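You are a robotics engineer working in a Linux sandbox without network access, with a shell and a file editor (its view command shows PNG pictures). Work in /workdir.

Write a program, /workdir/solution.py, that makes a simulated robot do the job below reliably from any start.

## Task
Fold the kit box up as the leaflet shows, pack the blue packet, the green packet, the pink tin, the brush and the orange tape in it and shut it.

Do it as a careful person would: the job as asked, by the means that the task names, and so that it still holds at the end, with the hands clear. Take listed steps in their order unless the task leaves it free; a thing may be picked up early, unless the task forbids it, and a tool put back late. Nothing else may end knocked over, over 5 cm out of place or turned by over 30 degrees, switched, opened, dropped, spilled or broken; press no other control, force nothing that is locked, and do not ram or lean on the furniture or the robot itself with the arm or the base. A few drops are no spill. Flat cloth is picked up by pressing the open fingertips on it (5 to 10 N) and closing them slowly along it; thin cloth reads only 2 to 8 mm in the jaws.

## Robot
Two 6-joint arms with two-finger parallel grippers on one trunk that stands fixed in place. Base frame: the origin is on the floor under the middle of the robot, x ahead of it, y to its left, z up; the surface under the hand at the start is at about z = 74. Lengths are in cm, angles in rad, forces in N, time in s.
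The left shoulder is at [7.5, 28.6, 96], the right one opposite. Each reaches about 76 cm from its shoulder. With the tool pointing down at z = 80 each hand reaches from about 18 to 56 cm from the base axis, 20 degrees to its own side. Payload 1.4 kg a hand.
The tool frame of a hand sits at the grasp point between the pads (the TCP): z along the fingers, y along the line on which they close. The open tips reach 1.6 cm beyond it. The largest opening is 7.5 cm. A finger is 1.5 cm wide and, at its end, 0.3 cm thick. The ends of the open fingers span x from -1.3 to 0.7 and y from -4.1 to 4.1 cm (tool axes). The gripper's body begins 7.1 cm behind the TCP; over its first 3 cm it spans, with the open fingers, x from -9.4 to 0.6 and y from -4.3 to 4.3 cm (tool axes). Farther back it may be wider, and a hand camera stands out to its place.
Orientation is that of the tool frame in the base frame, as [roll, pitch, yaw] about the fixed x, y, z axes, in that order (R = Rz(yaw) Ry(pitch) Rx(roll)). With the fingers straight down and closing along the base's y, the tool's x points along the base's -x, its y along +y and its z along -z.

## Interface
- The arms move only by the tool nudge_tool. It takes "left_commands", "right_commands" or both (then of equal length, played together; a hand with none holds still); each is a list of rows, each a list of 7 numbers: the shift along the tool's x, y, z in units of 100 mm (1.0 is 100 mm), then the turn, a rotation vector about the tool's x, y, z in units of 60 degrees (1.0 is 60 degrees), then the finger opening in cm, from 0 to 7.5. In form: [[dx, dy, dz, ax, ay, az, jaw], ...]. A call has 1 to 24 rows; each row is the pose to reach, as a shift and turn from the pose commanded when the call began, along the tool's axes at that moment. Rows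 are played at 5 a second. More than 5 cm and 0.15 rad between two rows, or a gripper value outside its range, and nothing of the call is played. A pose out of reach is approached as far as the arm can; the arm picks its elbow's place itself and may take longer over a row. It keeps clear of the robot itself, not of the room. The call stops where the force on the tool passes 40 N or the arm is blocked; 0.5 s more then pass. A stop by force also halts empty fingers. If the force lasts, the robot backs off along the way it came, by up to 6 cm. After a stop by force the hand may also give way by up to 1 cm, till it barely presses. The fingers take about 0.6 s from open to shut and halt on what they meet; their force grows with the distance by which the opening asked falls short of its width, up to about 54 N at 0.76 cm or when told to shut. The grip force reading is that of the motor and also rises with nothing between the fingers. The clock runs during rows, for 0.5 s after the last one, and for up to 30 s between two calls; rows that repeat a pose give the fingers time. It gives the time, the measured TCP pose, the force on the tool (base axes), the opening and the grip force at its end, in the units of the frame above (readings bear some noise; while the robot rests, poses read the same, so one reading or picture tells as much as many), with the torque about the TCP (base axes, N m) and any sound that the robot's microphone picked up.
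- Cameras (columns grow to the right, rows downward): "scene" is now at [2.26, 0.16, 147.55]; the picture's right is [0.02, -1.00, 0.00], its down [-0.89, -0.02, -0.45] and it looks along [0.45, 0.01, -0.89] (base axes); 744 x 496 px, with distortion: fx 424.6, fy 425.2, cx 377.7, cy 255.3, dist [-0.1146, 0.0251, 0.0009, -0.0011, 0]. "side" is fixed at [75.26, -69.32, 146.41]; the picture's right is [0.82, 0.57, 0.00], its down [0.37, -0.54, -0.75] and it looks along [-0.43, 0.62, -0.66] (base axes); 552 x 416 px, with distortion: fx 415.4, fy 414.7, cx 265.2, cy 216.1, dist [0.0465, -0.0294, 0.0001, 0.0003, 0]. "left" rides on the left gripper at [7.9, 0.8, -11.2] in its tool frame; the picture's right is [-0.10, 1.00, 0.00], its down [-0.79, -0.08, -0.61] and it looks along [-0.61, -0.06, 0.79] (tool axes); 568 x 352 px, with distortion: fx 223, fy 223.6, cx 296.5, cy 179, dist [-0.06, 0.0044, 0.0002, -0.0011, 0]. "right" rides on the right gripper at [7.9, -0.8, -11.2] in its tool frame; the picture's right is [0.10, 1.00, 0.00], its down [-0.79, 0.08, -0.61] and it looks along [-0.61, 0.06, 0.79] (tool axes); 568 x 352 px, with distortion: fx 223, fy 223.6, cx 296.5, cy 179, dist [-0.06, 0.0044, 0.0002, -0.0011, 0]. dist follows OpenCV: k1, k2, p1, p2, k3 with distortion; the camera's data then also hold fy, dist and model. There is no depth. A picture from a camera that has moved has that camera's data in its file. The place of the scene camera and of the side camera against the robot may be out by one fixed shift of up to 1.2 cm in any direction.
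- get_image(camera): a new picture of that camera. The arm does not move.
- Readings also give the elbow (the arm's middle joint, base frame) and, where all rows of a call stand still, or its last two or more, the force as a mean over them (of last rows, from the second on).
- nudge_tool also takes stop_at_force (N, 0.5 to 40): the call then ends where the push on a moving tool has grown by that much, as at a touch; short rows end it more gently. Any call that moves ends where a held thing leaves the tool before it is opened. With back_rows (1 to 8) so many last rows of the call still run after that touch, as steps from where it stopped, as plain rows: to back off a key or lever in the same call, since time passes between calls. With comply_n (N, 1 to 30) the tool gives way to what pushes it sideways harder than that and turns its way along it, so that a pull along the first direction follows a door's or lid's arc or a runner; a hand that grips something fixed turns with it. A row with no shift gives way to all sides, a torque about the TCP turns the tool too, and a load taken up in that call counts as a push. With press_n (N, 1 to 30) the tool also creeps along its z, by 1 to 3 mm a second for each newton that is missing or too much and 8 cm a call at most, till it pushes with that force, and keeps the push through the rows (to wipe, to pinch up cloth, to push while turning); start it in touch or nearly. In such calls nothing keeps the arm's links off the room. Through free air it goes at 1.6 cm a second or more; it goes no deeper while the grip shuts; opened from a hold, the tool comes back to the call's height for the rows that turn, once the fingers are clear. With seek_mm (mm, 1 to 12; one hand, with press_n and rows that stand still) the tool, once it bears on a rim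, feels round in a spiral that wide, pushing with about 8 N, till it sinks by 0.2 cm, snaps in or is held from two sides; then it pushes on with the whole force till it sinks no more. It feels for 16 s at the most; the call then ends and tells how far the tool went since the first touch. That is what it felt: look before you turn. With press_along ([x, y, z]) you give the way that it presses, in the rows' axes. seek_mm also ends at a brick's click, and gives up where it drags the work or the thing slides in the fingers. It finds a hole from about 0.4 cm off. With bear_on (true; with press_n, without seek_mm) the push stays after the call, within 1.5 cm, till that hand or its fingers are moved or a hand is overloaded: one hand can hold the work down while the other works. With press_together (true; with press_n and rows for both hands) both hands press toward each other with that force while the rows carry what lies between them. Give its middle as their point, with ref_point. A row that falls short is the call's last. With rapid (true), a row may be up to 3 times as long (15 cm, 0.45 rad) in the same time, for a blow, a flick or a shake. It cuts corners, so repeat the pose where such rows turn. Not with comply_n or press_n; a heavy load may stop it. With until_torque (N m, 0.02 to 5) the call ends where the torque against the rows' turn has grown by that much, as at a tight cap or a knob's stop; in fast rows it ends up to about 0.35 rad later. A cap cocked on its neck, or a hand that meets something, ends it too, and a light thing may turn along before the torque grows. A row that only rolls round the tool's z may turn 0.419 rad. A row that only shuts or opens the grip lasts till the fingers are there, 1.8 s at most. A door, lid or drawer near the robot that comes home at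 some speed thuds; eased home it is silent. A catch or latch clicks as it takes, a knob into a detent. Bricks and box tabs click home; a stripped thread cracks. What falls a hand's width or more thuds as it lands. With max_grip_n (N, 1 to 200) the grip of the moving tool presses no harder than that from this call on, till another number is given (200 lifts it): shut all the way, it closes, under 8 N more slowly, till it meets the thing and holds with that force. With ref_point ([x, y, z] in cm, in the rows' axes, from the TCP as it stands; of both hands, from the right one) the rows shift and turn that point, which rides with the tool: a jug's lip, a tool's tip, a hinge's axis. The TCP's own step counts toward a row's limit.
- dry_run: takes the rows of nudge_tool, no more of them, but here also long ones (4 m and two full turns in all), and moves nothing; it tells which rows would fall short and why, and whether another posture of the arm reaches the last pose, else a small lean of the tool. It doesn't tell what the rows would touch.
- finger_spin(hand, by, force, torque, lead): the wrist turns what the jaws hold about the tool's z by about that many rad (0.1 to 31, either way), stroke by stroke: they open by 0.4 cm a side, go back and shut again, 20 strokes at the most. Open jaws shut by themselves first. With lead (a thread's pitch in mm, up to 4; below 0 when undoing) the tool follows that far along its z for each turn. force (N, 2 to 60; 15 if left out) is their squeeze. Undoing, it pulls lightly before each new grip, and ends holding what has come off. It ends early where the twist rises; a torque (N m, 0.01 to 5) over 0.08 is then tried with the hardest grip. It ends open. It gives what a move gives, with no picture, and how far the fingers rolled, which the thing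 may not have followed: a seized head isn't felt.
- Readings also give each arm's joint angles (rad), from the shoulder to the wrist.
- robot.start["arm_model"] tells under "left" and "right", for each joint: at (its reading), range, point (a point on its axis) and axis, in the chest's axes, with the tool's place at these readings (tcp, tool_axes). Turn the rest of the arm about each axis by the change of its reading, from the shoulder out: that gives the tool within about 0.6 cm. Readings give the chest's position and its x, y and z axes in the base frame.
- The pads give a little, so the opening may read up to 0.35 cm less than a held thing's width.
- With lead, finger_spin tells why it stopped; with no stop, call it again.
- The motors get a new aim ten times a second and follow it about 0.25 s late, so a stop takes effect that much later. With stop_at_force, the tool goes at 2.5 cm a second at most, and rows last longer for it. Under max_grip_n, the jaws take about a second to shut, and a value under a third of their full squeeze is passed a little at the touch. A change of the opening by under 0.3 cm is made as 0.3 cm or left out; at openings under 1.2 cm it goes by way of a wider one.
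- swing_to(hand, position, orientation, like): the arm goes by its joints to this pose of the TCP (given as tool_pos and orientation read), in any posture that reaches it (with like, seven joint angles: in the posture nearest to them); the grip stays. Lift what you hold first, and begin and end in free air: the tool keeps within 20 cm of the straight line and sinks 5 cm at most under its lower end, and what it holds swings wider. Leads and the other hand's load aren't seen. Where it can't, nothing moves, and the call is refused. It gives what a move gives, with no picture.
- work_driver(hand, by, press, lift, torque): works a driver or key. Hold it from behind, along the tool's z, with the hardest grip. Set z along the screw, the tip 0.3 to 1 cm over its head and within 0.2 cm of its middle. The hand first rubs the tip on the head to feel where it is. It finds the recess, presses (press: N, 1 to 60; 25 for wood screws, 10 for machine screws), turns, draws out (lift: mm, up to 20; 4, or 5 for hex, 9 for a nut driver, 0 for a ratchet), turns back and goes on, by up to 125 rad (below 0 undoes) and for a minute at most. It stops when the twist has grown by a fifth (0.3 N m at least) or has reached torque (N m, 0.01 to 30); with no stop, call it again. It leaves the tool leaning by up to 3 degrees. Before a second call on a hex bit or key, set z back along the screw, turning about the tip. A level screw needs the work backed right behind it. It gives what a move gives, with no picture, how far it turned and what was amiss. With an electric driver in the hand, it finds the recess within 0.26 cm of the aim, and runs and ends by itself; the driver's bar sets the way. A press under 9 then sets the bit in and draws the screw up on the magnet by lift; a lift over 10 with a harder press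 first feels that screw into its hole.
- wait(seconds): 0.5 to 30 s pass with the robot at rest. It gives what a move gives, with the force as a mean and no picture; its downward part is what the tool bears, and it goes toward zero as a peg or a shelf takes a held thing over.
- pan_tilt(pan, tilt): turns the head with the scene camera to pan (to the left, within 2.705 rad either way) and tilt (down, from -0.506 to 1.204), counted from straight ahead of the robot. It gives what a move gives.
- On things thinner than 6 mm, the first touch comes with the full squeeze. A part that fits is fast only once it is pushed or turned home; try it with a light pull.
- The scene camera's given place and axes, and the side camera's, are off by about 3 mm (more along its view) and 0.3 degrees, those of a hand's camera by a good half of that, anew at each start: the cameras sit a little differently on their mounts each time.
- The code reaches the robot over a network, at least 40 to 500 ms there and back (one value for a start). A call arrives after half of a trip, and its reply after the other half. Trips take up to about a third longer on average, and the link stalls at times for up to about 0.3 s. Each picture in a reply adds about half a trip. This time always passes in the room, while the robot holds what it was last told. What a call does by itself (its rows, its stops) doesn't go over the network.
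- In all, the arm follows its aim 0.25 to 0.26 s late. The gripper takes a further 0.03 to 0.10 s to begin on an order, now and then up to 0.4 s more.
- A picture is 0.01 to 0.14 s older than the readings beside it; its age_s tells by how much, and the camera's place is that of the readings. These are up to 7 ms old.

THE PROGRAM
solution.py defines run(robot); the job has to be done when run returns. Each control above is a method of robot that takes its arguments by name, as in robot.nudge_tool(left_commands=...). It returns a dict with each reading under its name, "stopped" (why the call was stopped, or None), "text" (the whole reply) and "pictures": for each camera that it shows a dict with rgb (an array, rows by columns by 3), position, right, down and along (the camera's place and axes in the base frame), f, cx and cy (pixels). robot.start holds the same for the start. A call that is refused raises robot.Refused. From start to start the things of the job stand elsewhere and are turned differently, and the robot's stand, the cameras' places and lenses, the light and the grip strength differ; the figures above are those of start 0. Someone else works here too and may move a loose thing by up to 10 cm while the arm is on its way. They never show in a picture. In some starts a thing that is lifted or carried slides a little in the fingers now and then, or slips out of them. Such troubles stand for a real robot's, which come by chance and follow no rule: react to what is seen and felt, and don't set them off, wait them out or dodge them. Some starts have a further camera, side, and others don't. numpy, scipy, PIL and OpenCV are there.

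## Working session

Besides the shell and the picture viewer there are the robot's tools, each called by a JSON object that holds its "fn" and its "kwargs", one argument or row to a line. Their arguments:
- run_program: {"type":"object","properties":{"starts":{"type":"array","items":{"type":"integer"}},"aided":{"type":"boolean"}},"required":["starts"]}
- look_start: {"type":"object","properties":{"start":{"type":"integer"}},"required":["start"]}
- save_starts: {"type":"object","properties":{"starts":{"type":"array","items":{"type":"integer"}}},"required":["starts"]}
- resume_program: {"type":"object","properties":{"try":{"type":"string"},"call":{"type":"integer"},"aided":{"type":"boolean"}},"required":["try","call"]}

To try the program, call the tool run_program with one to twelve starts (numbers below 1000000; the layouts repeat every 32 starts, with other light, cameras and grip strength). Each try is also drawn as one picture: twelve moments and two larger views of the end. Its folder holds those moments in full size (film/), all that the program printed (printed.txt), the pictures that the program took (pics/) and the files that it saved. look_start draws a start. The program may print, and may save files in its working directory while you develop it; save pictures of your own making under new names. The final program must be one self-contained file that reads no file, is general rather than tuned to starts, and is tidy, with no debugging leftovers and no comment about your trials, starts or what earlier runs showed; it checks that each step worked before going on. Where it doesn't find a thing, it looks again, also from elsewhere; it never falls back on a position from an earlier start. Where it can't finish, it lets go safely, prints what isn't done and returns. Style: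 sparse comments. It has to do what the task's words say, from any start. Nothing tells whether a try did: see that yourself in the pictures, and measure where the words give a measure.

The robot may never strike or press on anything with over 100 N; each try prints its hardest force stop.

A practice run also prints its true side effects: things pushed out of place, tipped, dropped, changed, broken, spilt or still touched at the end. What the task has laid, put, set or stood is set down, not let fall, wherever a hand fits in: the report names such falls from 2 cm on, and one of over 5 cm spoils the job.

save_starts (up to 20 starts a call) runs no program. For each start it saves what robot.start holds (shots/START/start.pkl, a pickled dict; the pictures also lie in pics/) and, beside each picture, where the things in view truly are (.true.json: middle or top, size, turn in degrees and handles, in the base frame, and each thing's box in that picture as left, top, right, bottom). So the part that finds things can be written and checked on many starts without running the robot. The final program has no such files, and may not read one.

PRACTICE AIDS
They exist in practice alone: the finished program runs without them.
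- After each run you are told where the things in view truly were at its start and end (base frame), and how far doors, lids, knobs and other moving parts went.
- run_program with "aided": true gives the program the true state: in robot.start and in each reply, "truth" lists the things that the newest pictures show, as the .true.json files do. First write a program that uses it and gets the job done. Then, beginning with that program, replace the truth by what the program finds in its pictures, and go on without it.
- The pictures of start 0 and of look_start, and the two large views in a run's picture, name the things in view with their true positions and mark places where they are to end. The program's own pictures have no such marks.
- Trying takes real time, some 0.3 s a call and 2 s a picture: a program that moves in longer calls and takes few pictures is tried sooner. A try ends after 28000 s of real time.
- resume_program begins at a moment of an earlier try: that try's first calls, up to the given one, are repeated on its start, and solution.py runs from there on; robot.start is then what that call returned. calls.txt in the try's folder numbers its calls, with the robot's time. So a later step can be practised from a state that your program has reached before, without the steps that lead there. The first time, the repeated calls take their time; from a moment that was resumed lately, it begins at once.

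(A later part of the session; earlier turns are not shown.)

```bash
cd /workdir; cat src/g_strokes.py
```

```text
# ---------------------------------------------------------------- strokes, in the box frame

CREASE = 35.                                             # N cm that a long crease resists with
SPAN = {'side': 7., 'wing': 3.5, 'flap': 5., 'inne': 2.4}


def free_edge(box, name):
    """The middle of a panel's free edge, and the panel's slope against the table in degrees."""
    panel, (R, t) = PANELS[name], panel_frames(box.angle)[name]
    out = R @ panel.out
    return R @ (panel.crease + panel.length * panel.out) + t, np.arctan2(out[2], out @ panel.out) / DEG


def rolled(panel, roll, rock, flip):
    """The tool with its pads along a crease: rolled about it from upright, and rocked in the pads' plane."""
    return spin(panel.axis, roll * DEG) @ spin(panel.out, rock * DEG) @ frame(-EZ, along(flip, panel.axis))


def stations(name, coarse):
    span = SPAN[name[:4]]
    return np.linspace(-span, span, 3 if coarse else 5), (1, -1), np.arange(-36, 37, 12 if coarse else 6)


def pinch_stroke(box, name, coarse=False, held=None):
    """One fingertip presses down beside the crease, the other takes the panel's edge up as the hand rolls."""
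    panel, (edge, slope) = PANELS[name], free_edge(box, name)
    t, flip, rock = grid(*stations(name, coarse))
    jaw = min(7.5, (edge - panel.crease) @ panel.out + 2.4)
    held = held or jaw - 1
    foot = vec(*edge[:2], CARD) + along(t, panel.axis) + (.45 - jaw) * panel.out

    def at(roll, opening, press, moment, lift=0.):
        R = rolled(panel, roll, rock, flip)
        corner = turned(R, along(.65 * np.clip(-8 * R[:, 2, 0], -1, 1), EX) + along(flip * (opening / 2 + .2), EY))
        return key(foot - corner + lift * EZ, R, opening, -press * EZ, moment * panel.axis - cross(corner, press * EZ))

    press = 21 if slope < 6 else 17
    keys = [at(-3.5, jaw, 0, 0, 6), at(-3.5, jaw, 0, 0, 1), at(-3.5, jaw, 0, 0), at(-3.5, jaw, press, -.3 * press * jaw),
            at(0, held, press, 5), at(12, held, press, CREASE), at(22, held, 17, CREASE + 5), at(32, held - .2, 13, CREASE + 5)]
    return Stroke(keys, cost=abs(t) / 100 + abs(rock) / 40)


def capture_keys(box, name, t, flip, rock, lean):
    """Waypoints that bring a raised panel between the pads; and how deep it then lies."""
    panel, (edge, slope) = PANELS[name], free_edge(box, name)
    R, tilt = rolled(panel, -lean, rock, flip), spin(panel.axis, -lean * DEG)
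    corner = .65 * abs(np.sin(rock * DEG))
    depth = np.minimum(3., (edge[2] - .3 * np.sin(lean * DEG)) / np.cos(lean * DEG) - corner)
    skew_angle = np.clip(90 - lean - slope, -20, 65)
    jaw = np.minimum(7.5, (depth + corner) * np.tan(abs(skew_angle) * DEG) + 2.4)
    outer = edge + along(t, panel.axis) - along(depth, tilt @ EZ)
    touch = along(-3. * (depth < 2.9), EZ)

    def at(opening, gap, force=0 * EZ, lift=0.):
        return key(outer + gap * panel.out - along(opening / 2, tilt @ panel.out) + along(lift, EZ), R, opening, force)

    return [at(jaw, 1.1, lift=depth + 2.5), at(jaw, 1.1, touch), at(jaw, -.2, touch), at(jaw - 1.8, -.2, touch)], depth, skew_angle


def capture_cost(depth, skew_angle, rock):
    return np.exp((skew_angle - 46) / 6) + np.exp((1.1 - depth) * 2.5) + abs(rock) / 60


def roll_stroke(box, name, coarse=False):
    """Take a panel by its faces and roll it far over, so that it springs back to about upright."""
    panel, slope = PANELS[name], free_edge(box, name)[1]
    leans = np.minimum(coarse[:1] if coarse else (0, 8, 16, 24, 32, 40), max(0., 88 - slope))
    t, flip, rock, lean, top = grid(*stations(name, coarse), leans, coarse[1:] if coarse else (30, 40, 48, 55, 61))
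    keys, depth, skew_angle = capture_keys(box, name, t, flip, rock, lean)

    def at(roll, lift, load=1., jaw=0., back=0.):
        out = spin(panel.axis, roll * DEG) @ EZ
        offset = along(panel.length - depth + back, out) + lift * EZ
        force = -3 * load * EZ
        return key(panel.crease + along(t, panel.axis) + offset, rolled(panel, roll, rock, flip), jaw, force,
                   load * CREASE * panel.axis - cross(offset, force))

    keys += [at(-lean, .6, .8), at(top / 3 - lean / 2, .6), at(top * .7, .4), at(top, 0), at(top / 2, .2, .5),
             at(0 * top, .2, 0), at(0 * top, .2, 0, 3.), at(0 * top, 0, 0, 3., depth + 1.5)]
    risk = capture_cost(depth, skew_angle, rock)
    return Stroke(keys, risk + (61 - top) / 4, risk=risk, top=top + 90)


def flatten_stroke(box, name, coarse=False):
    """The back of the shut fingers bears on an upright panel's edge and lays it flat onto its parent."""
    panel, start = PANELS[name], box.angle[name]
    t, flip, rock = grid(*stations(name, coarse))

    def at(angle, down, inward, gap=0., lift=0.):
        Q = rotv(panel.axis * angle * DEG)
        if angle < 110:
            tip = Q @ (panel.length * panel.out - CARD / 2 * EZ) + .6 * panel.out - .9 * EZ
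        else:
            tip = Q @ ((panel.length - .9) * panel.out - CARD / 2 * EZ) + .3 * panel.out
        tip = panel.crease + tip + along(t, panel.axis) + along(lift + .5 * abs(np.sin(rock * DEG)), EZ) + gap * panel.out
        return key(tip, rolled(panel, 0, rock, flip), 0., -down * EZ - inward * panel.out)

    most = 20 if 'side' in name else 13
    keys = [at(start, 0, 0, 1, 5), at(start, 0, 0, 1), at(start, 0, 0), at(95, .3, 1.2), at(115, 1.2, 2.5), at(135, 4, 3.5),
            at(147, .65 * most, 4), at(160, most, 3), at(175, most, 2), at(150, 5, 1.5), at(115, 1, 1), at(88, 0, 0), at(88, 0, 0, .5, 5)]
    return Stroke(keys[::2] if coarse else keys, cost=abs(t) / 100 + abs(rock) / 30)


def folding_strokes(box, name):
    """Coarse versions of what it takes to stand a panel up."""
    def at(angle):
        later = Box(box.pose)
        later.angle = {**box.angle, name: max(angle, box.angle[name])}
        return later
    first = [pinch_stroke(box, name, True), roll_stroke(at(24), name, (20, 30))] if box.angle[name] < 45 else []
    return first + [roll_stroke(at(60), name, (8, 58))]


def ear_stroke(box, name, coarse=False):
    """Take an ear of an upright side from above and turn it in."""
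    panel, start = PANELS[name], box.angle[name]
    outward = np.sign(panel.crease[0]) * EX
    reach, flip, rock, end = grid((3.9, 4.5), (1, -1), (-14, -7, 0, 7, 14), [162 if start > -10 else 100] if coarse else (65, 100, 130, 150, 162, 170))

    def at(angle, side=88., jaw=0., lift=0.):
        R, t = panel_frames({**box.angle, panel.parent: side})[panel.parent]
        Q = R @ spin(panel.axis, (angle + 0 * reach) * DEG)
        tip = R @ panel.crease + t + turned(Q, along(reach, panel.out)) + (lift + .5) * EZ
        return key(tip, Q @ spin(EZ, rock * DEG) @ frame(-outward, along(flip, panel.out)), jaw)

    side = (box.angle[panel.parent] + 88) / 2
    keys = [at(start, side, 4., 5.), at(start, side, 4.)] + [at(start + (end - start) * k / 4) for k in range(5)]
    rest = np.maximum(sprung(end), start)
    keys += [at((end + rest) / 2), at(rest, 94), at(rest, 92, 2.5), at(rest, 92, 2.5, 5.)]
    return Stroke(keys, abs(rock) / 30 + (170 - end) / 8 + 4.5 - reach, panel.out[1], top=end)


def hold_stroke(box, press, near):
    """Press the shut fingers on a panel that lies flat."""
    frames = panel_frames(box.angle)
    spots = [(u, v, CARD) for name, vs in (('front', [-12]), ('base', [-5, 0, 3, 5.5]), ('back', [11.7]), ('lid', [17, 22]))
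             for v in vs for u in (-5, 0, 5) if frames[name][0][2, 2] > .995]
    spots, R = np.array(spots), leanings(30, 15, 12)
    i, j = (a.astype(int) for a in grid(range(len(spots)), range(len(R))))
    tip, R = spots[i], R[j]
    keys = [key(tip + 7 * EZ, R), key(tip + EZ, R), key(tip, R, 0, -press * EZ)]
    return Stroke(keys, cost=norm(tip - near) / 10 + 4 * (1 + R[:, 2, 2]) + (abs(tip[:, 1]) > 9) * press / 8)


def wall_point(front, slope, reach):
    """A point on the inner wall's outer face, given the front wall's and the inner wall's slopes."""
    def direction(angle):
        return vec(0, -np.cos(angle * DEG), np.sin(angle * DEG))
    return (PANELS['front'].crease + 5.05 * direction(front) + .7 * direction((front + slope) / 2) + reach * direction(slope)
            + CARD / 2 * direction(slope - 90))


def raise_stroke(box, coarse=False):
    """Take the inner wall by its faces and stand the front wall up with it."""
    panel = PANELS['inner']
    t, flip, rock, lean = grid(*stations('inner', coarse), (35,) if coarse else (10, 20, 30, 38, 45))
    keys, depth, skew_angle = capture_keys(box, 'inner', t, flip, rock, lean)

    def at(front, slope, force, jaw=0., back=0.):
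        slope = slope + 0 * t
        tip = np.array([wall_point(f, s, panel.length - d + b) for f, s, d, b in np.broadcast(front, slope, depth, back)])
        return key(tip + along(t, panel.axis), rolled(panel, slope - 90, rock, flip), jaw, force, .5 * CREASE * panel.axis * (jaw == 0))

    first = np.maximum(box.angle['front'], (90 - lean) / 2.2)
    keys += [at(first, 90 - lean, -1.5 * EZ), at(62, 92, vec(0, 1.5, -1.5)), at(92, 125, vec(0, 3.5, -2)),
             at(55, 78, 0 * EZ), at(55, 78, 0 * EZ, 3.), at(55, 78, 0 * EZ, 3., depth + 1.5)]
    risk = capture_cost(depth, skew_angle, rock)
    return Stroke(keys, risk, -1, risk=risk)


def tuck_stroke(box, coarse=False):
    """One fingertip rolls the inner wall over the ears while the other backs the front wall; then both squeeze."""
    panel, front, slope = PANELS['inner'], box.angle['front'], free_edge(box, 'inner')[1]
    t, flip, rock = grid((-1.5, 0, 1.5), (1, -1), np.arange(-24, 25, 12 if coarse else 6))

    def at(front, slope, lean, inward=0., down=0., gap=0., lift=0.):
        tip = wall_point(front, slope, 4.1)
        normal = vec(0, np.sin(slope * DEG), np.cos(slope * DEG))
        closing = vec(0, np.cos(lean * DEG), np.sin(lean * DEG))
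        jaw = 5.2 if slope < 170 else (tip[1] + 9.3 + 3 * np.cos(front * DEG)) / closing[1]
        middle = tip - gap * normal - (jaw / 2 + .15 * (slope < 200)) * closing + lift * EZ
        force = vec(0, inward, -down)
        return key(middle + along(t, panel.axis), rolled(panel, -lean, rock, flip), jaw, force, cross(tip - middle, force))

    keys = [at(front, slope, 28, gap=2, lift=5), at(front, slope, 28, gap=2), at(front, slope, 28)]
    keys += [at(front + (84 - front) * k, slope + (max(150, slope) - slope) * k, 28 - 6 * k, 2.5 * k ** .5, 4 * k ** 3) for k in (.25, .5, .75, 1)]
    keys += [at(*row) for row in ((86, 175, 18, 0, 7), (87, 195, 16, -1, 9), (88, 215, 12, 0, 9), (89, 235, 7, 1, 7), (90, 252, 3, 1, 4))]
    end = key(vec(0, -8.8, 1.4) + along(t, panel.axis), rolled(panel, 0 * t, rock, flip), 0.)
    keys += [end, key(end[0] + 7 * EZ, end[1], 2.6)]
    return Stroke(keys, abs(t) / 5 + abs(rock) / 20, -1)


def handle_keys(box, name, coarse=False):
    """Alternatives for taking an upright wall from above."""
    panel = PANELS[name]
    t, flip, rock = grid(np.linspace(-5, 5, 3), (1, -1), np.arange(-30, 31, 15))
    slope = 90. if name == 'front' else (box.angle[name] + 88) / 2
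    out = spin(panel.axis, slope * DEG) @ panel.out
    return panel.crease + along(t, panel.axis) + 2.8 * out - (name == 'front') * .35 * panel.out, rolled(panel, slope - 90, rock, flip), rock


def lid_point(back, slope, reach, inward=0., across=0.):
    """A point so far along the lid from its hinge and so far from its middle plane."""
    def direction(angle):
        return along(np.cos(angle * DEG), EY) + along(np.sin(angle * DEG), EZ)
    return (PANELS['back'].crease + 5.05 * direction(back) + along(reach, direction(slope)) + along(inward, direction(slope + 90))
            + along(across, EX))


def lid_end(box):
    return lid_point(box.angle['back'], box.angle['back'] + box.angle['lid'], 17.35)


def scoop(lean, turn=0.):
    """The tool leans back from the lid, with the fingers' straight edge toward it."""
    return spin(EX, -lean * DEG) @ spin(EZ, turn * DEG) @ frame(-EZ, -EY)


def prise_stroke(box):
    """The fingertips press on the upright flap and take the lid up with it, far enough to leave it ajar."""
    t, lean, turn = grid((-4, 0, 4), (25, 32, 38), (-30, 0, 30))
    first = vec(box.angle['back'], box.angle['lid'])

    def at(share, load=0., gap=0., lift=0.):
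        back, lid = first + (vec(62, 22) - first) * share
        R = scoop(lean * (1 - .5 * share), turn)
        tip = lid_point(back, back + lid, 17.5 + gap, 1.8, t) - .65 * R[:, :, 0]
        return key(tip + lift * EZ, R, 0., load * (lid_point(0, back + lid, -4, 1.5) - lid_point(0, back + lid, 0)))

    keys = [at(0, 0, 2.5, 7), at(0, 0, 2.5), at(0)] + [at(k, 1) for k in (0, .2, .4, .6, .8, 1)]
    keys += [at(.7, .7), at(.45, .4), at(.2), at(.2, 0, 3)]
    return Stroke(keys, abs(t) / 10 + abs(turn) / 60 + (38 - lean) / 15, 1)


def push_stroke(box):
    """The shut fingers reach under the lid's end, push it over and press it down."""
    t, first_lean, last_turn, last_lean = grid((-4, 0, 4), (25, 32, 40), (-80, -55, -30, 0, 30, 55, 80), (10, 22, 35))
    first = vec(box.angle['back'], box.angle['lid'])
    depth = np.clip((lid_end(box)[2] - 1.8) / np.cos(first_lean * DEG), 1.5, 3.5)

    def at(back, lid, push=0., down=0., gap=0., lift=0.):
        slope = back + lid
        share = np.clip((slope - 45) / 110, 0, 1)
        lean, deep = first_lean + (last_lean - first_lean) * share, depth + (5.5 - depth) * min(1., 1.6 * share)
        R = scoop(lean, last_turn * share)
        under = lid_point(back, slope, 17.35, -.15, t) + along(deep, R[:, :, 2])
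        corner = np.where((slope < 90 - lean)[:, None], under, lid_point(back, slope, 17.35 - deep, -.15, t))
        normal = lid_point(0, slope, 0, 1) - lid_point(0, slope, 0)
        tip = corner - along(.65 * np.clip(4 * R[:, :, 0] @ normal, -1, 1), R[:, :, 0])
        inward = cross(EX, normal) * np.clip((115 - slope) / 30, 0, 3) * (push > 0)
        return key(tip + gap * EY + lift * EZ, R, 0., push * normal + inward - down * EZ)

    keys = [at(*first, gap=5, lift=6), at(*first, gap=5), at(*first, .1)]
    keys += [at(*(first + (vec(89, 29) - first) * k), 1.5) for k in (.2, .4, .6, .8, 1)] + [at(89, 29, 1.5, .5)]
    keys += [at(88, 42, 1.5, 1), at(88, 57, 1, 2), at(86, 70, 0, 3), at(83, 80, 0, 4), at(82, 86, 0, 5), at(82, 89, 0, 6), at(82, 89, 0, 8),
             at(90, 90, 0, 14), at(90, 90), at(90, 90, lift=6)]
    return Stroke(keys, abs(t) / 10 + abs(last_turn) / 120 + (40 - first_lean) / 15 + last_lean / 60, 1)


def clasp_stroke(box):
    """In step with the push: hold the front wall, then lean aside so that one finger backs it and the other guides the flap in."""
    t, flip, rock = grid((-5, 0, 5), (1, -1), np.arange(-20, 21, 10))
    R = rolled(PANELS['front'], 0 * t, rock, flip)
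    tip = vec(0, -8.8, 2.8) + along(t, EX)
    keys = [key(tip + 6 * EZ, R, 3.), key(tip, R, 3.), key(tip, R)] + [key(tip, R, 0, -12 * EZ, -50 * EX)] * 5
    lean = spin(EX, 30 * DEG)
    tip, R = vec(0, -9.3, 3.3) + along(t, EX) + 1.05 * lean @ EY, lean @ R
    keys += [key(tip, R, 2.1)] * 7 + [key(tip + 4 * lean @ EZ - EY, R, 2.1)] + [key(tip + 5 * EZ - 7 * EY, R, 2.1)] * 3
    return Stroke(keys, abs(t) / 15 + abs(rock) / 20, -1)
```

```bash
cd /workdir; cat src/h_fold.py
```

```text
# ---------------------------------------------------------------- folding

class Folder(Eyes):
    """Folds the blank up into an open box."""

    def plan(self, stroke, skip=(), others=None, hands=HANDS, paired=False):
        return self.choose(stroke.moved(*placement(self.box.pose)), self.obstacles(skip), others, hands, paired and others is not None)

    def approach(self, make, skip=(), plan=None, others=None, hands=HANDS):
        """Go to a stroke's first waypoint and look from there; gives its waypoints as the box then lies."""
        for attempt in range(3):
            plan = plan or self.plan(make(), skip, others, hands)
            if plan.margin < -.6:
                raise Trouble('no posture for the stroke')
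            self.begin(plan)
            before = self.box.rims(), self.box.pose.copy()
            self.look(plan.hand)
            if norm(self.box.world(self.box.rims()) - self.box.world(*before)).max() < 1.5:
                return plan, self.again(plan, make())
            plan = None
        raise Trouble('the box keeps moving')

    def again(self, plan, stroke):
        return stroke.moved(*placement(self.box.pose)).keys(plan.index)

    def ease(self, strokes, poses):
        """For each pose of the box: the margin that the best alternative of the hardest stroke has."""
        R, t = spin(EZ, poses[:, 2])[:, None, None], np.c_[poses[:, :2], np.full(len(poses), TABLE)][:, None, None]
        worst = np.full(len(poses), 9.)
        for s in strokes:
            tip, tool, force, best = turned(R, s.tip) + t, R @ s.R, turned(R, s.force), np.full(len(poses), -9.)
            jaw = np.broadcast_to(s.jaw, tip.shape[:-1])
            for side in {1, -1} - {-np.sign(s.end[0] * np.cos(self.box.pose[2]))}:
                q, spare, forearm = posture(side, tip, tool)
                *aim, twist = strained(tip, tool, force)
                margin = np.minimum.reduce([spare - 1, posture(side, *aim)[1] - 1, (.24 - twist) * 40]).min(2)
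                margin = np.minimum(margin, np.minimum(2 * floor_gap(tip, tool, jaw).min(2) + 1, (1.3 - abs(np.diff(q, axis=2)).max((2, 3))) * 6))
                k = margin > -3
                balls = covering(tip[k], tool[k], jaw[k], forearm[k])
                margin[k] = np.minimum(margin[k], np.minimum(2 * plate_gap(balls) - .8, self.room.gap(balls)).min(1, initial=9))
                best = np.maximum(best, margin.max(1))
            worst = np.minimum(worst, best)
        return worst

    def handles(self):
        return [n for n in ('side+', 'side-', 'front') if self.box.angle[n] > 55 and (n != 'front' or self.tucked)]

    def suit(self, *strokes):
        """Slide the box to where the strokes can be played, unless they can where it is."""
        for attempt in range(3):
            here = self.ease(strokes, self.box.pose[None])[0]
            if here > .6 - .3 * attempt:
                return
            steps = np.array(grid(np.arange(-12, 13, 2), np.arange(-9, 10, 3), np.arange(-24, 25, 8) * DEG if self.handles() else [0])).T
            poses, rims = self.box.pose + steps, self.box.rims()
            room = np.array([self.room.fit(self.box.world(rims, pose), pose) for pose in poses])
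            way = norm(steps * vec(1, 1, 20))
            keep = np.argsort(way + 1e3 * (room < min(0., room[way.argmin()])))[:(room >= min(0., room[way.argmin()])).sum()][:260]
            ease = self.ease(strokes, poses[keep])
            astray = np.hypot(poses[keep, 1] + 2 * np.cos(poses[keep, 2]), 20 * wrap(poses[keep, 2], np.pi))
            i = (np.exp(1.5 - ease) + way[keep] / 16 + astray / 20 + .5 * np.exp(-room[keep])).argmin()
            if ease[i] < here + .3:
                return
            self.slide(poses[keep[i]])

    def slide(self, goal):
        start, (R1, t1) = self.box.pose.copy(), placement(goal)

        def stroke():
            R0, t0 = placement(self.box.pose)
            if self.handles():
                tip, R, rock = (np.concatenate(a) for a in zip(*[handle_keys(self.box, n) for n in self.handles()]))
                jaw, shut, cost, press, drag = 4., 0., abs(rock) / 30, 0 * EZ, 0 * EZ
            else:
                tools = leanings(20, 20, 8)
                u, v, j = grid((-4, 0, 4), (2, 7), range(len(tools)))
                tip, R = np.c_[u, v, 0 * u + CARD], tools[j.astype(int)]
                jaw = shut = 6.
                cost, press = 30 * abs(R[:, 2, 1]) + abs(u) / 4 + abs(v - 7) / 5, -6 * EZ
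                drag = 3.3 * R0.T @ unit(t1 - t0 + 1e-6)
            end, Q = (tip @ R1.T + t1 - t0) @ R0, R0.T @ R1 @ R
            return Stroke([key(tip + 6 * EZ, R, jaw), key(tip, R, jaw), key(tip, R, shut, press + drag), key(end, Q, shut, press + drag),
                           key(end, Q, shut, press), key(end, Q, jaw), key(end + 6 * EZ, Q, jaw)], cost)

        plan, keys = self.approach(stroke, skip=['side+', 'side-', 'front ear+', 'front ear-'] + family('front') if self.handles() else PANELS)
        self.move(plan.arm, keys[:2])
        if self.handles() and self.grip(plan.arm, 0) < .08:
            raise Trouble('missed the wall')
        self.move(plan.arm, keys[2:], step=1.5)
        self.box.pose = np.array(goal)
        self.look(plan.hand, wide=True)
        self.log('slide', plan, start, goal)

    def pinch(self, name, squeeze):
        plan, keys = self.approach(lambda: pinch_stroke(self.box, name), family(name))
        arm = plan.arm
        self.move(arm, keys[:2])
        self.move(arm, keys[2:4], step=1.)
        held = self.grip(arm, 0, squeeze, hold=3)
        if held > keys[3][2] - 2.2:
            rolling = [key(tip, R, 0, force, moment) for tip, R, jaw, force, moment in
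                       self.again(plan, pinch_stroke(self.box, name, held=held + .1))[4:]]
            self.move(arm, rolling, step=1.5)
        end = arm.width
        tip, R = arm.planned()
        self.move(arm, [key(tip, R, 0, -4 * EZ)], hold=0)
        self.grip(arm, 7.5)
        self.move(arm, [key(tip + 2.5 * EZ, R, 7.5), key(keys[0][0] + EZ, keys[0][1], 7.5)])
        self.expect(name, 10 + .8 * self.box.angle[name])
        self.look(plan.hand, name)
        self.log('pinch', plan, name, held, end)

    def capture(self, arm, keys):
        self.move(arm, keys[:2])
        self.move(arm, keys[2:4], step=1.)
        self.grip(arm, 0)
        self.move(arm, keys[4:5], step=1.)
        if arm.width < .08:
            raise Trouble('the panel is not between the fingers')

    def roll(self, name, plan):
        plan, keys = self.approach(lambda: roll_stroke(self.box, name), family(name), plan)
        self.capture(plan.arm, keys)
        self.move(plan.arm, keys[5:8], step=1.5)
        held = plan.arm.width
        self.move(plan.arm, keys[8:])
        self.expect(name, max(self.box.angle[name], sprung(plan.stroke.top[0])))
        self.look(plan.hand, name)
        self.log('roll', plan, name, plan.stroke.top, held)

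    def flatten(self, name):
        plan, keys = self.held(lambda: flatten_stroke(self.box, name), family(name), 16, PANELS[name].crease * EY)
        self.move(plan.arm, keys[:2])
        self.move(plan.arm, keys[2:9], step=1.)
        self.log('  flat', plan, self.box.local(plan.arm.pose()[0]), plan.arm.felt())
        self.move(plan.arm, keys[9:])
        self.expect(name, 90.)
        self.look(plan.hand, name)
        self.log('flatten', plan, name)

    def persist(self, what, done, step, tries):
        """Repeat a step until it shows as done."""
        self.failures = []
        for attempt in range(tries):
            if done():
                return
            try:
                step(attempt)
            except (Trouble, self.robot.Refused) as trouble:
                print(f'{what}: {trouble}')
                self.failures += [self.last] * bool(self.last)
                for arm in sorted(self.arms.values(), key=lambda arm: arm.jaw + arm.width, reverse=True):
                    self.withdraw(arm)
                self.look(wide=True)
        if not done():
            raise Trouble(what + ' is not done')

    def fold(self, name, enough=74):
        def step(attempt):
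            self.suit(*folding_strokes(self.box, name))
            plan = self.plan(roll_stroke(self.box, name), family(name)) if self.box.angle[name] > 6 else None
            if plan and plan.margin > -.3 and (plan.stroke.risk[0] < 3 or self.box.angle[name] > 30):
                self.roll(name, plan)
            else:
                self.pinch(name, (17, 15, 19)[attempt % 3])
        self.persist('folding the ' + name, lambda: self.box.angle[name] > enough, step, 12)

    def partners(self, make, skip, hold, around=(), paired=False):
        """The plans for a stroke and for holding the box with the other hand meanwhile."""
        pairs = []
        for hand in HANDS:
            work = self.plan(make(), skip, hands=[hand])
            if work.margin > -.6:
                pairs.append((work, self.plan(hold(), around, work.balls(), [OTHER[hand]], paired)))
                if pairs[-1][1].margin < 1:
                    work = self.plan(make(), skip, pairs[-1][1].balls(), [hand], paired)
                    pairs.append((work, self.plan(hold(), around, work.balls(), [OTHER[hand]], paired)))
        pairs = [p for p in pairs if min(p[0].margin, p[1].margin) > -.6]
        if not pairs:
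            raise Trouble('no postures for both hands')
        return min(pairs, key=lambda p: p[0].score + p[1].score)

    def bring(self, plan, make):
        """Like approach, but the other hand stays where it is."""
        if plan.margin < -.6:
            raise Trouble('no posture for the stroke')
        self.last = plan
        self.travel(plan.arm, plan.keys[0])
        self.look(plan.hand)
        return plan, self.again(plan, make())

    def held(self, make, skip, press, near):
        """Press the box down with one hand and bring the other to the start of a stroke."""
        def hold():
            return hold_stroke(self.box, press, near)
        work, holder = self.partners(make, skip, hold)
        if holder.arm.force[2] > 1 - press or arm_gap(work.balls(), holder.arm.balls()).min() < 3:
            self.release()
            holder, keys = self.approach(hold, (), holder, work.balls(), [holder.hand])
            self.move(holder.arm, keys)
        return self.bring(work, make)

    def release(self):
        for arm in self.arms.values():
            if arm.force[2] < -1 and arm.jaw == 0 and arm.planned()[0][2] < TABLE + 4:
                tip, R = arm.planned()
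                if arm.width > .08:
                    self.move(arm, [key(tip, R)])
                    self.grip(arm, 3.)
                self.move(arm, [key(tip, R, arm.jaw), key(vec(*tip[:2], TABLE + 7.5), R, arm.jaw)])

    def fold_ear(self, name, enough=79):
        def step(attempt):
            if self.ease([ear_stroke(self.box, name, True)], self.box.pose[None])[0] < 0:
                self.release()
                self.suit(ear_stroke(self.box, name, True))
            plan, keys = self.held(lambda: ear_stroke(self.box, name), family(PANELS[name].parent), 9, -1.2 * PANELS[name].crease[1] * EY)
            self.move(plan.arm, keys[:2])
            if self.grip(plan.arm, 0) < .08:
                raise Trouble('missed the ear')
            self.move(plan.arm, keys[2:7])
            held = plan.arm.width
            self.move(plan.arm, keys[7:])
            self.expect(name, max(self.box.angle[name], sprung(plan.stroke.top[0])))
            self.look(plan.hand, name)
            self.log('ear', plan, name, plan.stroke.top, held)
        self.persist('folding the ' + name, lambda: self.box.angle[name] > enough, step, 6)

    def raise_front(self):
        plan, keys = self.held(lambda: raise_stroke(self.box), family('front'), 16, 8 * EY)
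        self.capture(plan.arm, keys)
        self.move(plan.arm, keys[5:7], step=1.5)
        self.move(plan.arm, keys[7:])
        self.look(plan.hand, *family('front'))
        self.log('raise', plan)

    def tuck(self):
        plan, keys = self.held(lambda: tuck_stroke(self.box), family('front') + ['front ear+', 'front ear-'], 16, 8 * EY)
        arm, bias, (u, v, w) = plan.arm, 0., placement(self.box.pose)[0].T
        self.move(arm, keys[:2])
        self.move(arm, keys[2:5])
        for tip, *rest in keys[5:7]:
            for again in range(3):
                self.move(arm, [key(tip + bias * v, *rest)], step=1.)
                miss = (tip - arm.pose()[0]) @ v
                if abs(miss) < .2:
                    break
                bias = np.clip(bias + miss, -1.5, 1.5)
        self.heard = ''
        self.move(arm, [key(tip + bias * v, *rest) for tip, *rest in keys[7:13]], step=1., hold=6, max_grip_n=200)
        tip, R = arm.pose()[0], keys[12][1]
        self.log('tuck', plan, bias, self.box.local(tip), arm.width, arm.squeeze)
        for rocking in range(6):
            if arm.width < 1.15:
                break
            self.move(arm, [key(tip, R, 0, up * EZ, moment * u) for moment, up in ((110, 3), (-90, -5), (0, 0))], step=.5)
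            self.log('rock', plan, arm.width)
        foot = keys[12][0]
        for squeeze in (9, 12, 7, 15):
            if 'click' in self.heard or arm.width > 1.5:
                break
            self.move(arm, [key(arm.pose()[0], R)])
            self.grip(arm, 1.7)
            self.move(arm, [key(foot + 1.8 * EZ, R, 1.7)])
            self.grip(arm, 0, squeeze, hold=5)
            self.move(arm, [key(foot, R, 0, -(4 + 1.5 * squeeze) * EZ)], step=1., hold=4)
            self.log('stroke', plan, squeeze, arm.width, self.box.local(arm.pose()[0]), arm.felt())
        self.tucked = 'click' in self.heard
        self.move(arm, [key(arm.pose()[0], R)])
        self.grip(arm, arm.width + 1.8)
        self.move(arm, [key(foot + 7 * EZ, R, arm.jaw)])
        self.look(plan.hand, *family('front'))
        self.log('tucked', plan, self.tucked)

    def fold_front(self):
        def step(attempt):
            if self.box.angle['front'] > 30:
                return self.tuck()
            plan = self.plan(raise_stroke(self.box), family('front')) if free_edge(self.box, 'inner')[1] > 9 else None
            if plan and plan.margin > -.3 and plan.stroke.risk[0] < 3:
                return self.raise_front()
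            self.release()
            self.pinch('inner', (17, 15, 19)[attempt % 3])
        self.persist('rolling the front wall over', lambda: self.tucked, step, 4)
        self.release()

    def shut_lid(self):
        for name in ('back ear+', 'back ear-'):
            self.fold_ear(name)
        self.release()
        lid, wall, ajar = family('back'), family('front') + ['front ear+', 'front ear-'], Box(self.box.pose)
        ajar.angle.update(back=max(15., self.box.angle['back']), lid=self.box.angle['lid'])
        self.suit(push_stroke(ajar), clasp_stroke(ajar))
        push, clasp = self.partners(lambda: push_stroke(ajar), lid, lambda: clasp_stroke(ajar), wall, True)
        clasp, holding = self.approach(lambda: clasp_stroke(self.box), wall, clasp, push.balls()[:1], [clasp.hand])
        self.move(clasp.arm, holding[:2])
        if self.grip(clasp.arm, 0) < .08:
            raise Trouble('missed the front wall')
        self.move(clasp.arm, holding[2:4])
        for attempt in range(3):
            if lid_end(self.box)[2] > 3.5:
                break
            plan, keys = self.bring(self.plan(prise_stroke(self.box), lid, clasp.arm.balls(), [push.hand]), lambda: prise_stroke(self.box))
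            self.move(plan.arm, keys[:3])
            for i in (5, 7, 9):
                self.move(plan.arm, keys[i - 2:i])
                self.look(clasp.hand)
                self.log('prise', plan, self.box.local(plan.arm.pose()[0])[1:])
            self.move(plan.arm, keys[9:])
            self.expect('back', 18.)
            self.look(plan.hand)
            self.log('prised', plan)
        push, keys = self.bring(self.plan(push_stroke(self.box), lid, clasp.balls(), [push.hand], True), lambda: push_stroke(self.box))
        holding = self.again(clasp, clasp_stroke(self.box))
        self.move(push.arm, keys[:3])
        self.move(push.arm, keys[3:9])
        self.look(clasp.hand)
        self.log('up', push)
        self.move(clasp.arm, holding[2:3])
        self.move(clasp.arm, [key(holding[2][0] + .6 * placement(self.box.pose)[0][:, 1], holding[2][1], 2.1), holding[8]], step=1.)
        for i in range(8, len(keys)):
            self.move(push.arm, keys[i:i + 1])
            if i == 15:
                self.move(clasp.arm, holding[15:17])
            self.look(clasp.hand)
            self.log('push', push, i, self.box.local(push.arm.pose()[0])[1:], self.box.local(clasp.arm.pose()[0])[1:])
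```

```bash
cd /workdir; cat src/x_aid.py src/x_eyes.py src/x_main.py; cat fit0.py; cat /tmp/sub.py /tmp/l2.py /tmp/probe.py
```

```text
import pickle, os, glob, time
np.set_printoptions(precision=1, suppress=True, linewidth=200)
TRUE = {'front': 'front wall', 'top': 'wall top', 'inner': 'inner wall', 'back': 'back wall', 'lid': 'lid', 'flap': 'lid flap'}
for _t, _w in (('+', 'right'), ('-', 'left')):
    TRUE.update({'side' + _t: _w + ' side', 'front ear' + _t: _w + ' front ear', 'back ear' + _t: _w + ' back ear', 'wing' + _t: _w + ' lid wing'})
SHORT = {n: ''.join(w[0] for w in n.split())+(n[-1] if n[-1] in '+-' else n[1:3]) for n in TRUE}


SEEN = {}


class Spy:
    def __init__(s, robot):
        s.r, s.start, s.Refused, s.n, s.T, s.clock, s.fresh = robot, robot.start, robot.Refused, 0, {}, robot.start['clock'], {}
        s.take(robot.start)

    def take(s, r):
        s.clock = r.get('clock', s.clock)
        for t in r.get('truth', []): s.T[t['name']] = t; s.fresh[t['name']] = s.n

    def __getattr__(s, name):
        def call(**k):
            r = getattr(s.r, name)(**k); s.n += 1; s.take(r)
            if name == 'nudge_tool':
                odd = [l for l in r['text'].split('\n') if not l.startswith(('left_', 'right_', 'chest', 'head', 'clock', 'truth')) and 'joints allow' not in l and l]
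                if odd: print('   ', s.n, ' / '.join(odd)[:400])
            return r
        return call

    def angles(s):
        A = {n: s.T['kit box ' + w]['now'] for n, w in TRUE.items() if 'kit box ' + w in s.T}
        if 'lid' in A and 'centre' in s.T['kit box lid'] and s.fresh['kit box lid'] >= s.fresh.get('kit box back wall', -1) and s.T['kit box lid']['centre'][2] > 75:
            p = Box(s.pose()).local(vec(*s.T['kit box lid']['centre'])); l = A['lid'] * DEG
            A['back'] = (np.arctan2(p[2] - .15, p[1] - 9.15) - np.arctan2(8.68 * np.sin(l), 5.05 + 8.68 * np.cos(l))) / DEG
        return A

    def pose(s):
        b = s.T['kit box']; return vec(*b['centre'][:2], b['yaw'] * DEG)


class Dev:
    def log(self, what, plan, *more):
        A = ' '.join('%s%s%.0f' % (SHORT[n], '=' if self.robot.n - self.robot.fresh.get('kit box ' + TRUE[n], 0) < 4 else '~', a) for n, a in self.robot.angles().items() if abs(a - SEEN.get(n, 0)) > 1.4)
        SEEN.update({n: a for n, a in self.robot.angles().items() if abs(a - SEEN.get(n, 0)) > 1.4})
        p = self.robot.pose() / vec(1, 1, DEG)
        print('%d %.0fs' % (self.robot.n, self.robot.clock), what, plan and '%s m%.1f' % (plan.hand[0], plan.margin), *[round(m, 2) if isinstance(m, float) else m for m in more], '|', p, A)

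    def checkpoint(self, label):
        state = {k: v for k, v in self.__dict__.items() if k not in ('robot', 'arms', 'box', 'room', 'last', 'failures')}
        D = dict(state=state, arms={h: a.__dict__ for h, a in self.arms.items()}, box=self.box.__dict__, room=self.room.__dict__, T=self.robot.T, n=self.robot.n, label=label,
                 start={k: v for k, v in self.robot.start.items() if k != 'pictures'})
        self.note(self.robot.wait(seconds=.5)); D['n'] = self.robot.n; D['clock'] = self.robot.clock; D['tip'] = self.arms['left'].q.copy()
        if not os.environ.get('MOCK'): pickle.dump(D, open('/workdir/ck/%s_%s.pkl' % (os.path.basename(os.getcwd()), label), 'wb'))
        print('checkpoint', label, 'call', self.robot.n)


def resumed(Job, robot):
    spy = Spy(robot)
    if robot.start['clock'] < 1: return Job(spy), None
    for f in sorted(glob.glob('/workdir/ck/*.pkl'))[::-1]:
        D = pickle.load(open(f, 'rb'))
        if abs(D['clock'] - robot.start['clock']) < .06 and abs(np.array(robot.start['left_joint angles'])[JOINTS] - D['tip']).max() < .01:
            spy.start = D['start']; job = Job(spy); job.__dict__.update(D['state']); job.box = Box(vec(0, 0, 0)); job.box.__dict__.update(D['box']); job.room.__dict__.update(D['room'])
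            for h in HANDS: job.arms[h].__dict__.update(D['arms'][h])
            spy.T = {**D['T'], **spy.T}; spy.fresh = dict.fromkeys(spy.T, 0); spy.n = D['n']; print('resumed', f)
            return job, D['label']
    raise RuntimeError('no checkpoint %s' % robot.start['clock'])



def from_look(Job, robot, ck, look):
    D, L = pickle.load(open('/workdir/ck/' + ck + '.pkl', 'rb')), pickle.load(open('/workdir/runs/' + look + '.pkl', 'rb'))
    spy = Spy(robot); spy.start = D['start']; job = Job(spy); job.__dict__.update(D['state']); job.room.__dict__.update(D['room'])
    job.box = Box(L['pose']); job.box.angle.update(L['angle'])
    for h in HANDS: job.arms[h].__dict__.update(L['arms'][h])
    spy.T = {**L['T'], **spy.T}; spy.fresh = dict.fromkeys(spy.T, 0); spy.n = int(look[-4:])
    return job

class Eyes(Rig, Dev):
    tucked = False

    def expect(self, name, angle):
        self.box.angle[name] = angle

    def look(self, hand=None, *names, wide=False):
        D = dict(pics={}, arms={h: dict(a.__dict__) for h, a in self.arms.items()}, prior=(self.box.pose.copy(), dict(self.box.angle)), names=names, wide=wide)
        for c in ['scene'] + [hand] * bool(hand) + ['side'] * ('side' in self.robot.start.get('cams', 'side') and self.tucked and not os.environ.get('MOCK')):
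            D['pics'][c] = {k: v for k, v in self.robot.get_image(camera=c)['pictures'][c].items() if k != 'rgb'}; D['pics'][c]['n'] = self.robot.n
        self.box.pose = self.robot.pose(); self.box.angle.update(self.robot.angles())
        D.update(T=dict(self.robot.T), pose=self.box.pose.copy(), angle=dict(self.box.angle), fresh=dict(self.robot.fresh))
        if not os.environ.get('MOCK'): pickle.dump(D, open('look%04d.pkl' % self.robot.n, 'wb'))

    def calibrate(self):
        self.box = Box(self.robot.pose()); Rb, c = placement(self.box.pose)
        for h, a in self.arms.items():
            self.park(self.arms[OTHER[h]]); rows, Y = [], []
            for (x, y, z), tilt, roll in (((40, 16, 90), .2, 0), ((38, 13, 86), .3, 1.1), ((50, 14, 88), .6, -.9), ((36, 18, 84), 0, -.5), ((34, -3, 86), .3, .6), ((42, 3, 85), .5, -.4)):
                p = vec(x, y * a.side + 2, z); rad = unit([x - 6, p[1] - 30 * a.side, 0])
                self.travel(a, key(p, rotv(cross(rad, EZ) * tilt) @ rotv(EZ * roll * a.side) @ frame(-EZ, -rad), 3))
                p = self.robot.get_image(camera=h)['pictures'][h]
                if not os.environ.get('MOCK'): pickle.dump(dict(pics={h: {**{k: v for k, v in p.items() if k != 'rgb'}, 'n': self.robot.n}}, arms={h: dict(a.__dict__) for h, a in self.arms.items()}, pose=self.box.pose.copy(), angle=dict(self.box.angle)), open('cal%04d.pkl' % self.robot.n, 'wb'))
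                Rc, tc = campose(p); pr, Rr, P, A = a.fk(a.q); pt, Rt = a.fk(a.true_q())[:2]; Q = Rt @ Rr.T
                Rc, tc = Q @ Rc, pt + Q @ (tc - pr)
                R, t, n, m, sd, rms = fit_blank(p, Rb.T @ Rc, Rb.T @ (tc - c)); R = Rb @ R; t = Rb @ t + c
                if sd[:3].max() > .3: continue
                J = np.r_[cross(A, tc - P).T, 20 * A.T]; C = np.zeros((6, 6)); C[:3, :3] = Rt; C[3:, 3:] = Rt * 20
                rows.append(np.c_[J, C]); Y.append(np.r_[t - tc, 20 * logr(R @ Rc.T)])
            while True:
                A = np.vstack(rows); y = np.concatenate(Y); w = .08 / np.r_[np.ones(6) * 2 * DEG, [.13] * 3, [.17 * DEG] * 3]
                x = np.linalg.solve(A.T @ A + np.diag(w ** 2), A.T @ y); e = norm((y - A @ x).reshape(-1, 6))
                if e.max() < .3 or len(Y) < 4: break
                rows.pop(e.argmax()); Y.pop(e.argmax())
            if not os.environ.get('MOCK'): a.offset = x[:6]; a.way = a.way + x[:6]
            print('cal', h, len(rows), x[:6] / DEG, (y - A @ x).std().round(2))
            self.park(a)


def run(robot):
    job, at = resumed(Folder, robot)
    def sides():
        def ease(n): return job.ease(folding_strokes(job.box, n), job.box.pose[None])[0]
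        for n in sorted(('side+', 'side-'), key=ease, reverse=True): job.fold(n)
    def flat():
        for n in ('side+', 'side-'):
            job.suit(flatten_stroke(job.box, n, True)); job.flatten(n)
        job.release()
        job.persist('pinch', lambda: free_edge(job.box, 'inner')[1] > 9, lambda k: job.pinch('inner', (17, 15, 19)[k % 3]), 5)
    def ears():
        job.suit(*[ear_stroke(job.box, n, True) for n in EARS])
        for n in EARS: job.fold_ear(n)
        job.release()
    def flaps():
        for n in ('wing+', 'wing-', 'flap'): job.fold(n, 60)
    def flat2():
        for n in ('wing+', 'wing-', 'flap'):
            job.release(); job.suit(flatten_stroke(job.box, n, True)); job.flatten(n)
        job.release()
    EARS = ['back ear+', 'back ear-', 'front ear+', 'front ear-']
    steps = [('cal', job.calibrate), ('sides', sides), ('flat', flat), ('ears', ears), ('front', job.fold_front), ('flaps', flaps), ('flat2', flat2), ('shut', job.shut_lid)]
    first = [n for n, f in steps].index(at) + 1 if at else 0
    for n, f in steps[first:]:
        t = time.process_time(); f(); job.checkpoint(n); print('cpu %.0f' % (time.process_time() - t))
def blank_points():
    P=[];N=[];K=[]
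    def add(a,b,kind,step=.6):
        a,b=np.array(a,float),np.array(b,float); L=np.linalg.norm(b-a); n=max(1,int((L-.6)/step)); d=(b-a)/L
        for t in (np.arange(n)+.5)/n*(L-.6)+.3:
            for s in (1,-1):
                p=a+d*t; P.append([s*p[0],p[1],.3]); N.append([s*d[1],-d[0],0]); K.append(kind)
    for line in ([(0,-19.82),(3.8,-19.82)],[(7.6,-19.82),(9.55,-19.82),(9.85,-15.)],[(10.5,-14.7),(13.9,-14.7),(15.05,-12.8),(15.05,-8.8)],[(15.2,-8.8),(15.2,8.8)],[(15.05,8.8),(15.05,12.8),(13.9,14.7),(11.5,14.7)],WING[1:],[(9.4,31.55),(8.15,35.92),(0,35.92)]):
        for a,b in zip(line,line[1:]): add(a,b,0)
    for v,u in ((-9.15,10),(9.15,10),(14.2,9.5),(31.55,9.3),(-14.55,9.7)): add((0,v),(u,v),1)
    add((10.15,-8.5),(10.15,8.5),1); add((9.7,15.5),(9.7,30.5),1)
    add((10.6,8.8),(15,8.8),1); add((10.6,-8.8),(15,-8.8),1)
    return np.array(P),np.array(N),np.array(K)
BP,BN,BK=blank_points()
def proj(p,c):
    z=np.maximum(c[...,2],1e-3); x=c[...,0]/z;y=c[...,1]/z;k1,k2,p1,p2,k3=p['dist'];r=np.minimum(x*x+y*y,4)
    g=1+k1*r+k2*r*r+k3*r**3
    return np.stack([p['f']*(x*g+2*p1*x*y+p2*(r+2*x*x))+p['cx'],p['fy']*(y*g+p1*(r+2*y*y)+2*p2*x*y)+p['cy']],-1)
def fit_blank(p,Rc,tc,dbg=None):
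    """Rc,tc: camera pose in the box frame"""
    rgb=cv2.GaussianBlur(p['rgb'].astype(np.float32),(0,0),.7); H,W=rgb.shape[:2]
    lum=rgb.sum(-1)+10; ch=(rgb[...,0]-rgb[...,1])/lum; L=np.log(lum)
    x=np.zeros(6)
    def cam(x,P): 
        return (P-tc-x[:3])@(rotv(x[3:]/20)@Rc)
    for it,rng in enumerate((14,10,6,4,3,3)):
        c=cam(x,BP); m=proj(p,c); ok=(c[:,2]>3)&(m[:,0]>4)&(m[:,0]<W-5)&(m[:,1]>4)&(m[:,1]<H-5)
        P,N,K,m=BP[ok],BN[ok],BK[ok],m[ok]
        t=proj(p,cam(x,P+.1*np.cross([0,0,1],N)))-m; n=np.c_[t[:,1],-t[:,0]]; n/=np.linalg.norm(n,axis=1)[:,None]
        sc=((proj(p,cam(x,P+.1*N))-m)*n).sum(1)*10; n*=np.sign(sc)[:,None]; sc=abs(sc)
        s=np.arange(-rng-6,rng+6.1,.5); S=(m[:,None]+s[None,:,None]*n[:,None]).astype(np.float32)
        tt=np.c_[n[:,1],-n[:,0]][:,None].astype(np.float32)
        get=lambda im: sum(cv2.remap(im,(S+k*tt)[...,0],(S+k*tt)[...,1],cv2.INTER_LINEAR,borderMode=cv2.BORDER_REPLICATE) for k in (-1.5,0,1.5))/3
        C,Lm=get(ch),get(L); cm=np.median(cv2.remap(L,m[K==1,:1].astype(np.float32),m[K==1,1:].astype(np.float32),1))
        i=np.arange(12,len(s)-12)
        step=(C[:,i-3]-C[:,i+3])/.08*(Lm[:,i+8]>cm-.8)
        w=np.clip(np.round(sc*.45*2),4,12).astype(int)[:,None]; g=lambda j:np.take_along_axis(Lm,j,1)
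        ridge=np.minimum(g(i-w),g(i+w))-Lm[:,i]; ridge=(.5*ridge+.25*(g(i-w)+g(i+w)-2*Lm[:,i]))/.06*(ridge>0)*(ridge<.25)*(Lm[:,i]>cm-.6)
        sco=np.where(K[:,None]==0,step,ridge); j=(sco*np.exp(-.3*(s[i]/rng)**2)).argmax(1).clip(1,len(i)-2); r=np.arange(len(j))
        a,b,c_=sco[r,j-1],sco[r,j],sco[r,j+1]; d=s[i][j]+.5*np.clip(.5*(a-c_)/np.minimum(a-2*b+c_,-1e-6),-1,1)
        good=b>.5; wt=np.where(K==0,1,.6)*good*(sc>2)
        tgt=(m*n).sum(1)+d
        for k in range(4):
            res=lambda x:(proj(p,cam(x,P))*n).sum(1)-tgt
            r0=res(x); Jm=np.array([(res(x+1e-3*e)-r0)/1e-3 for e in np.eye(6)]).T
            w2=wt/(1+(r0/(rng/3 if k<2 else rng/4))**2)**2*1.0
            Hh=Jm.T@(Jm*w2[:,None])*.3+np.eye(6)*1.
            x=x-np.linalg.solve(Hh,Jm.T@(w2*r0)*.3+x*1.)
    inl=(abs(r0)<1.2)&(wt>0)
    if dbg is not None:
        im=cv2.resize(p['rgb'][...,::-1],None,fx=1.5,fy=1.5)
        for (u,v),g in zip(proj(p,cam(x,P)),inl): cv2.circle(im,(int(u*1.5+.75),int(v*1.5+.75)),1,(0,255,0) if g else (0,0,255),-1)
        dbg.append(im)
    return rotv(x[3:]/20)@Rc,tc+x[:3],inl.sum(),len(inl),np.sqrt(np.diag(np.linalg.inv(Hh))),r0[inl].std()
def campose(p): return Rotation.from_matrix(np.c_[p['right'],p['down'],p['along']]).as_matrix(),np.array(p['position'])
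def sub(path, old, new, count=1):
    s = open(path).read()
    assert old in s, (path, old)
    open(path, 'w').write(s.replace(old, new, count))
H, G, B, M, E, D, C = ['/workdir/src/' + f for f in ('h_fold.py', 'g_strokes.py', 'b_reach.py', 'x_main.py', 'e_rig.py', 'd_box.py', 'c_arm.py')]
import sys,os,pickle,glob; sys.path.insert(0,'/workdir'); os.chdir('/workdir')
import mock; S=mock.S; globals().update({k:v for k,v in S.__dict__.items() if not k.startswith('__')})
for f in sys.argv[1:]:
    D=pickle.load(open(f,'rb')); b=Box(D['pose']); T=D['T']; Rb=placement(b.pose)[0]
    out=[f[-8:-4],'boxz',T['kit box']['centre'][2],'lid',b.local(vec(*T['kit box lid']['centre'])),T['kit box lid']['now']]
    for h in HANDS:
        a=Arm.__new__(Arm); a.__dict__.update(D['arms'][h]); out+=[h[0],b.local(a.pose()[0]),b.local(a.planned()[0]),Rb.T@a.felt()]
    print(*out)

def run(robot):
    job = from_look(Folder, robot, '051_start27_flat2', '053_start27/look0685')
    job.shut_lid()
    job.robot.wait(seconds=5); job.look('right'); job.log('end', None)
```

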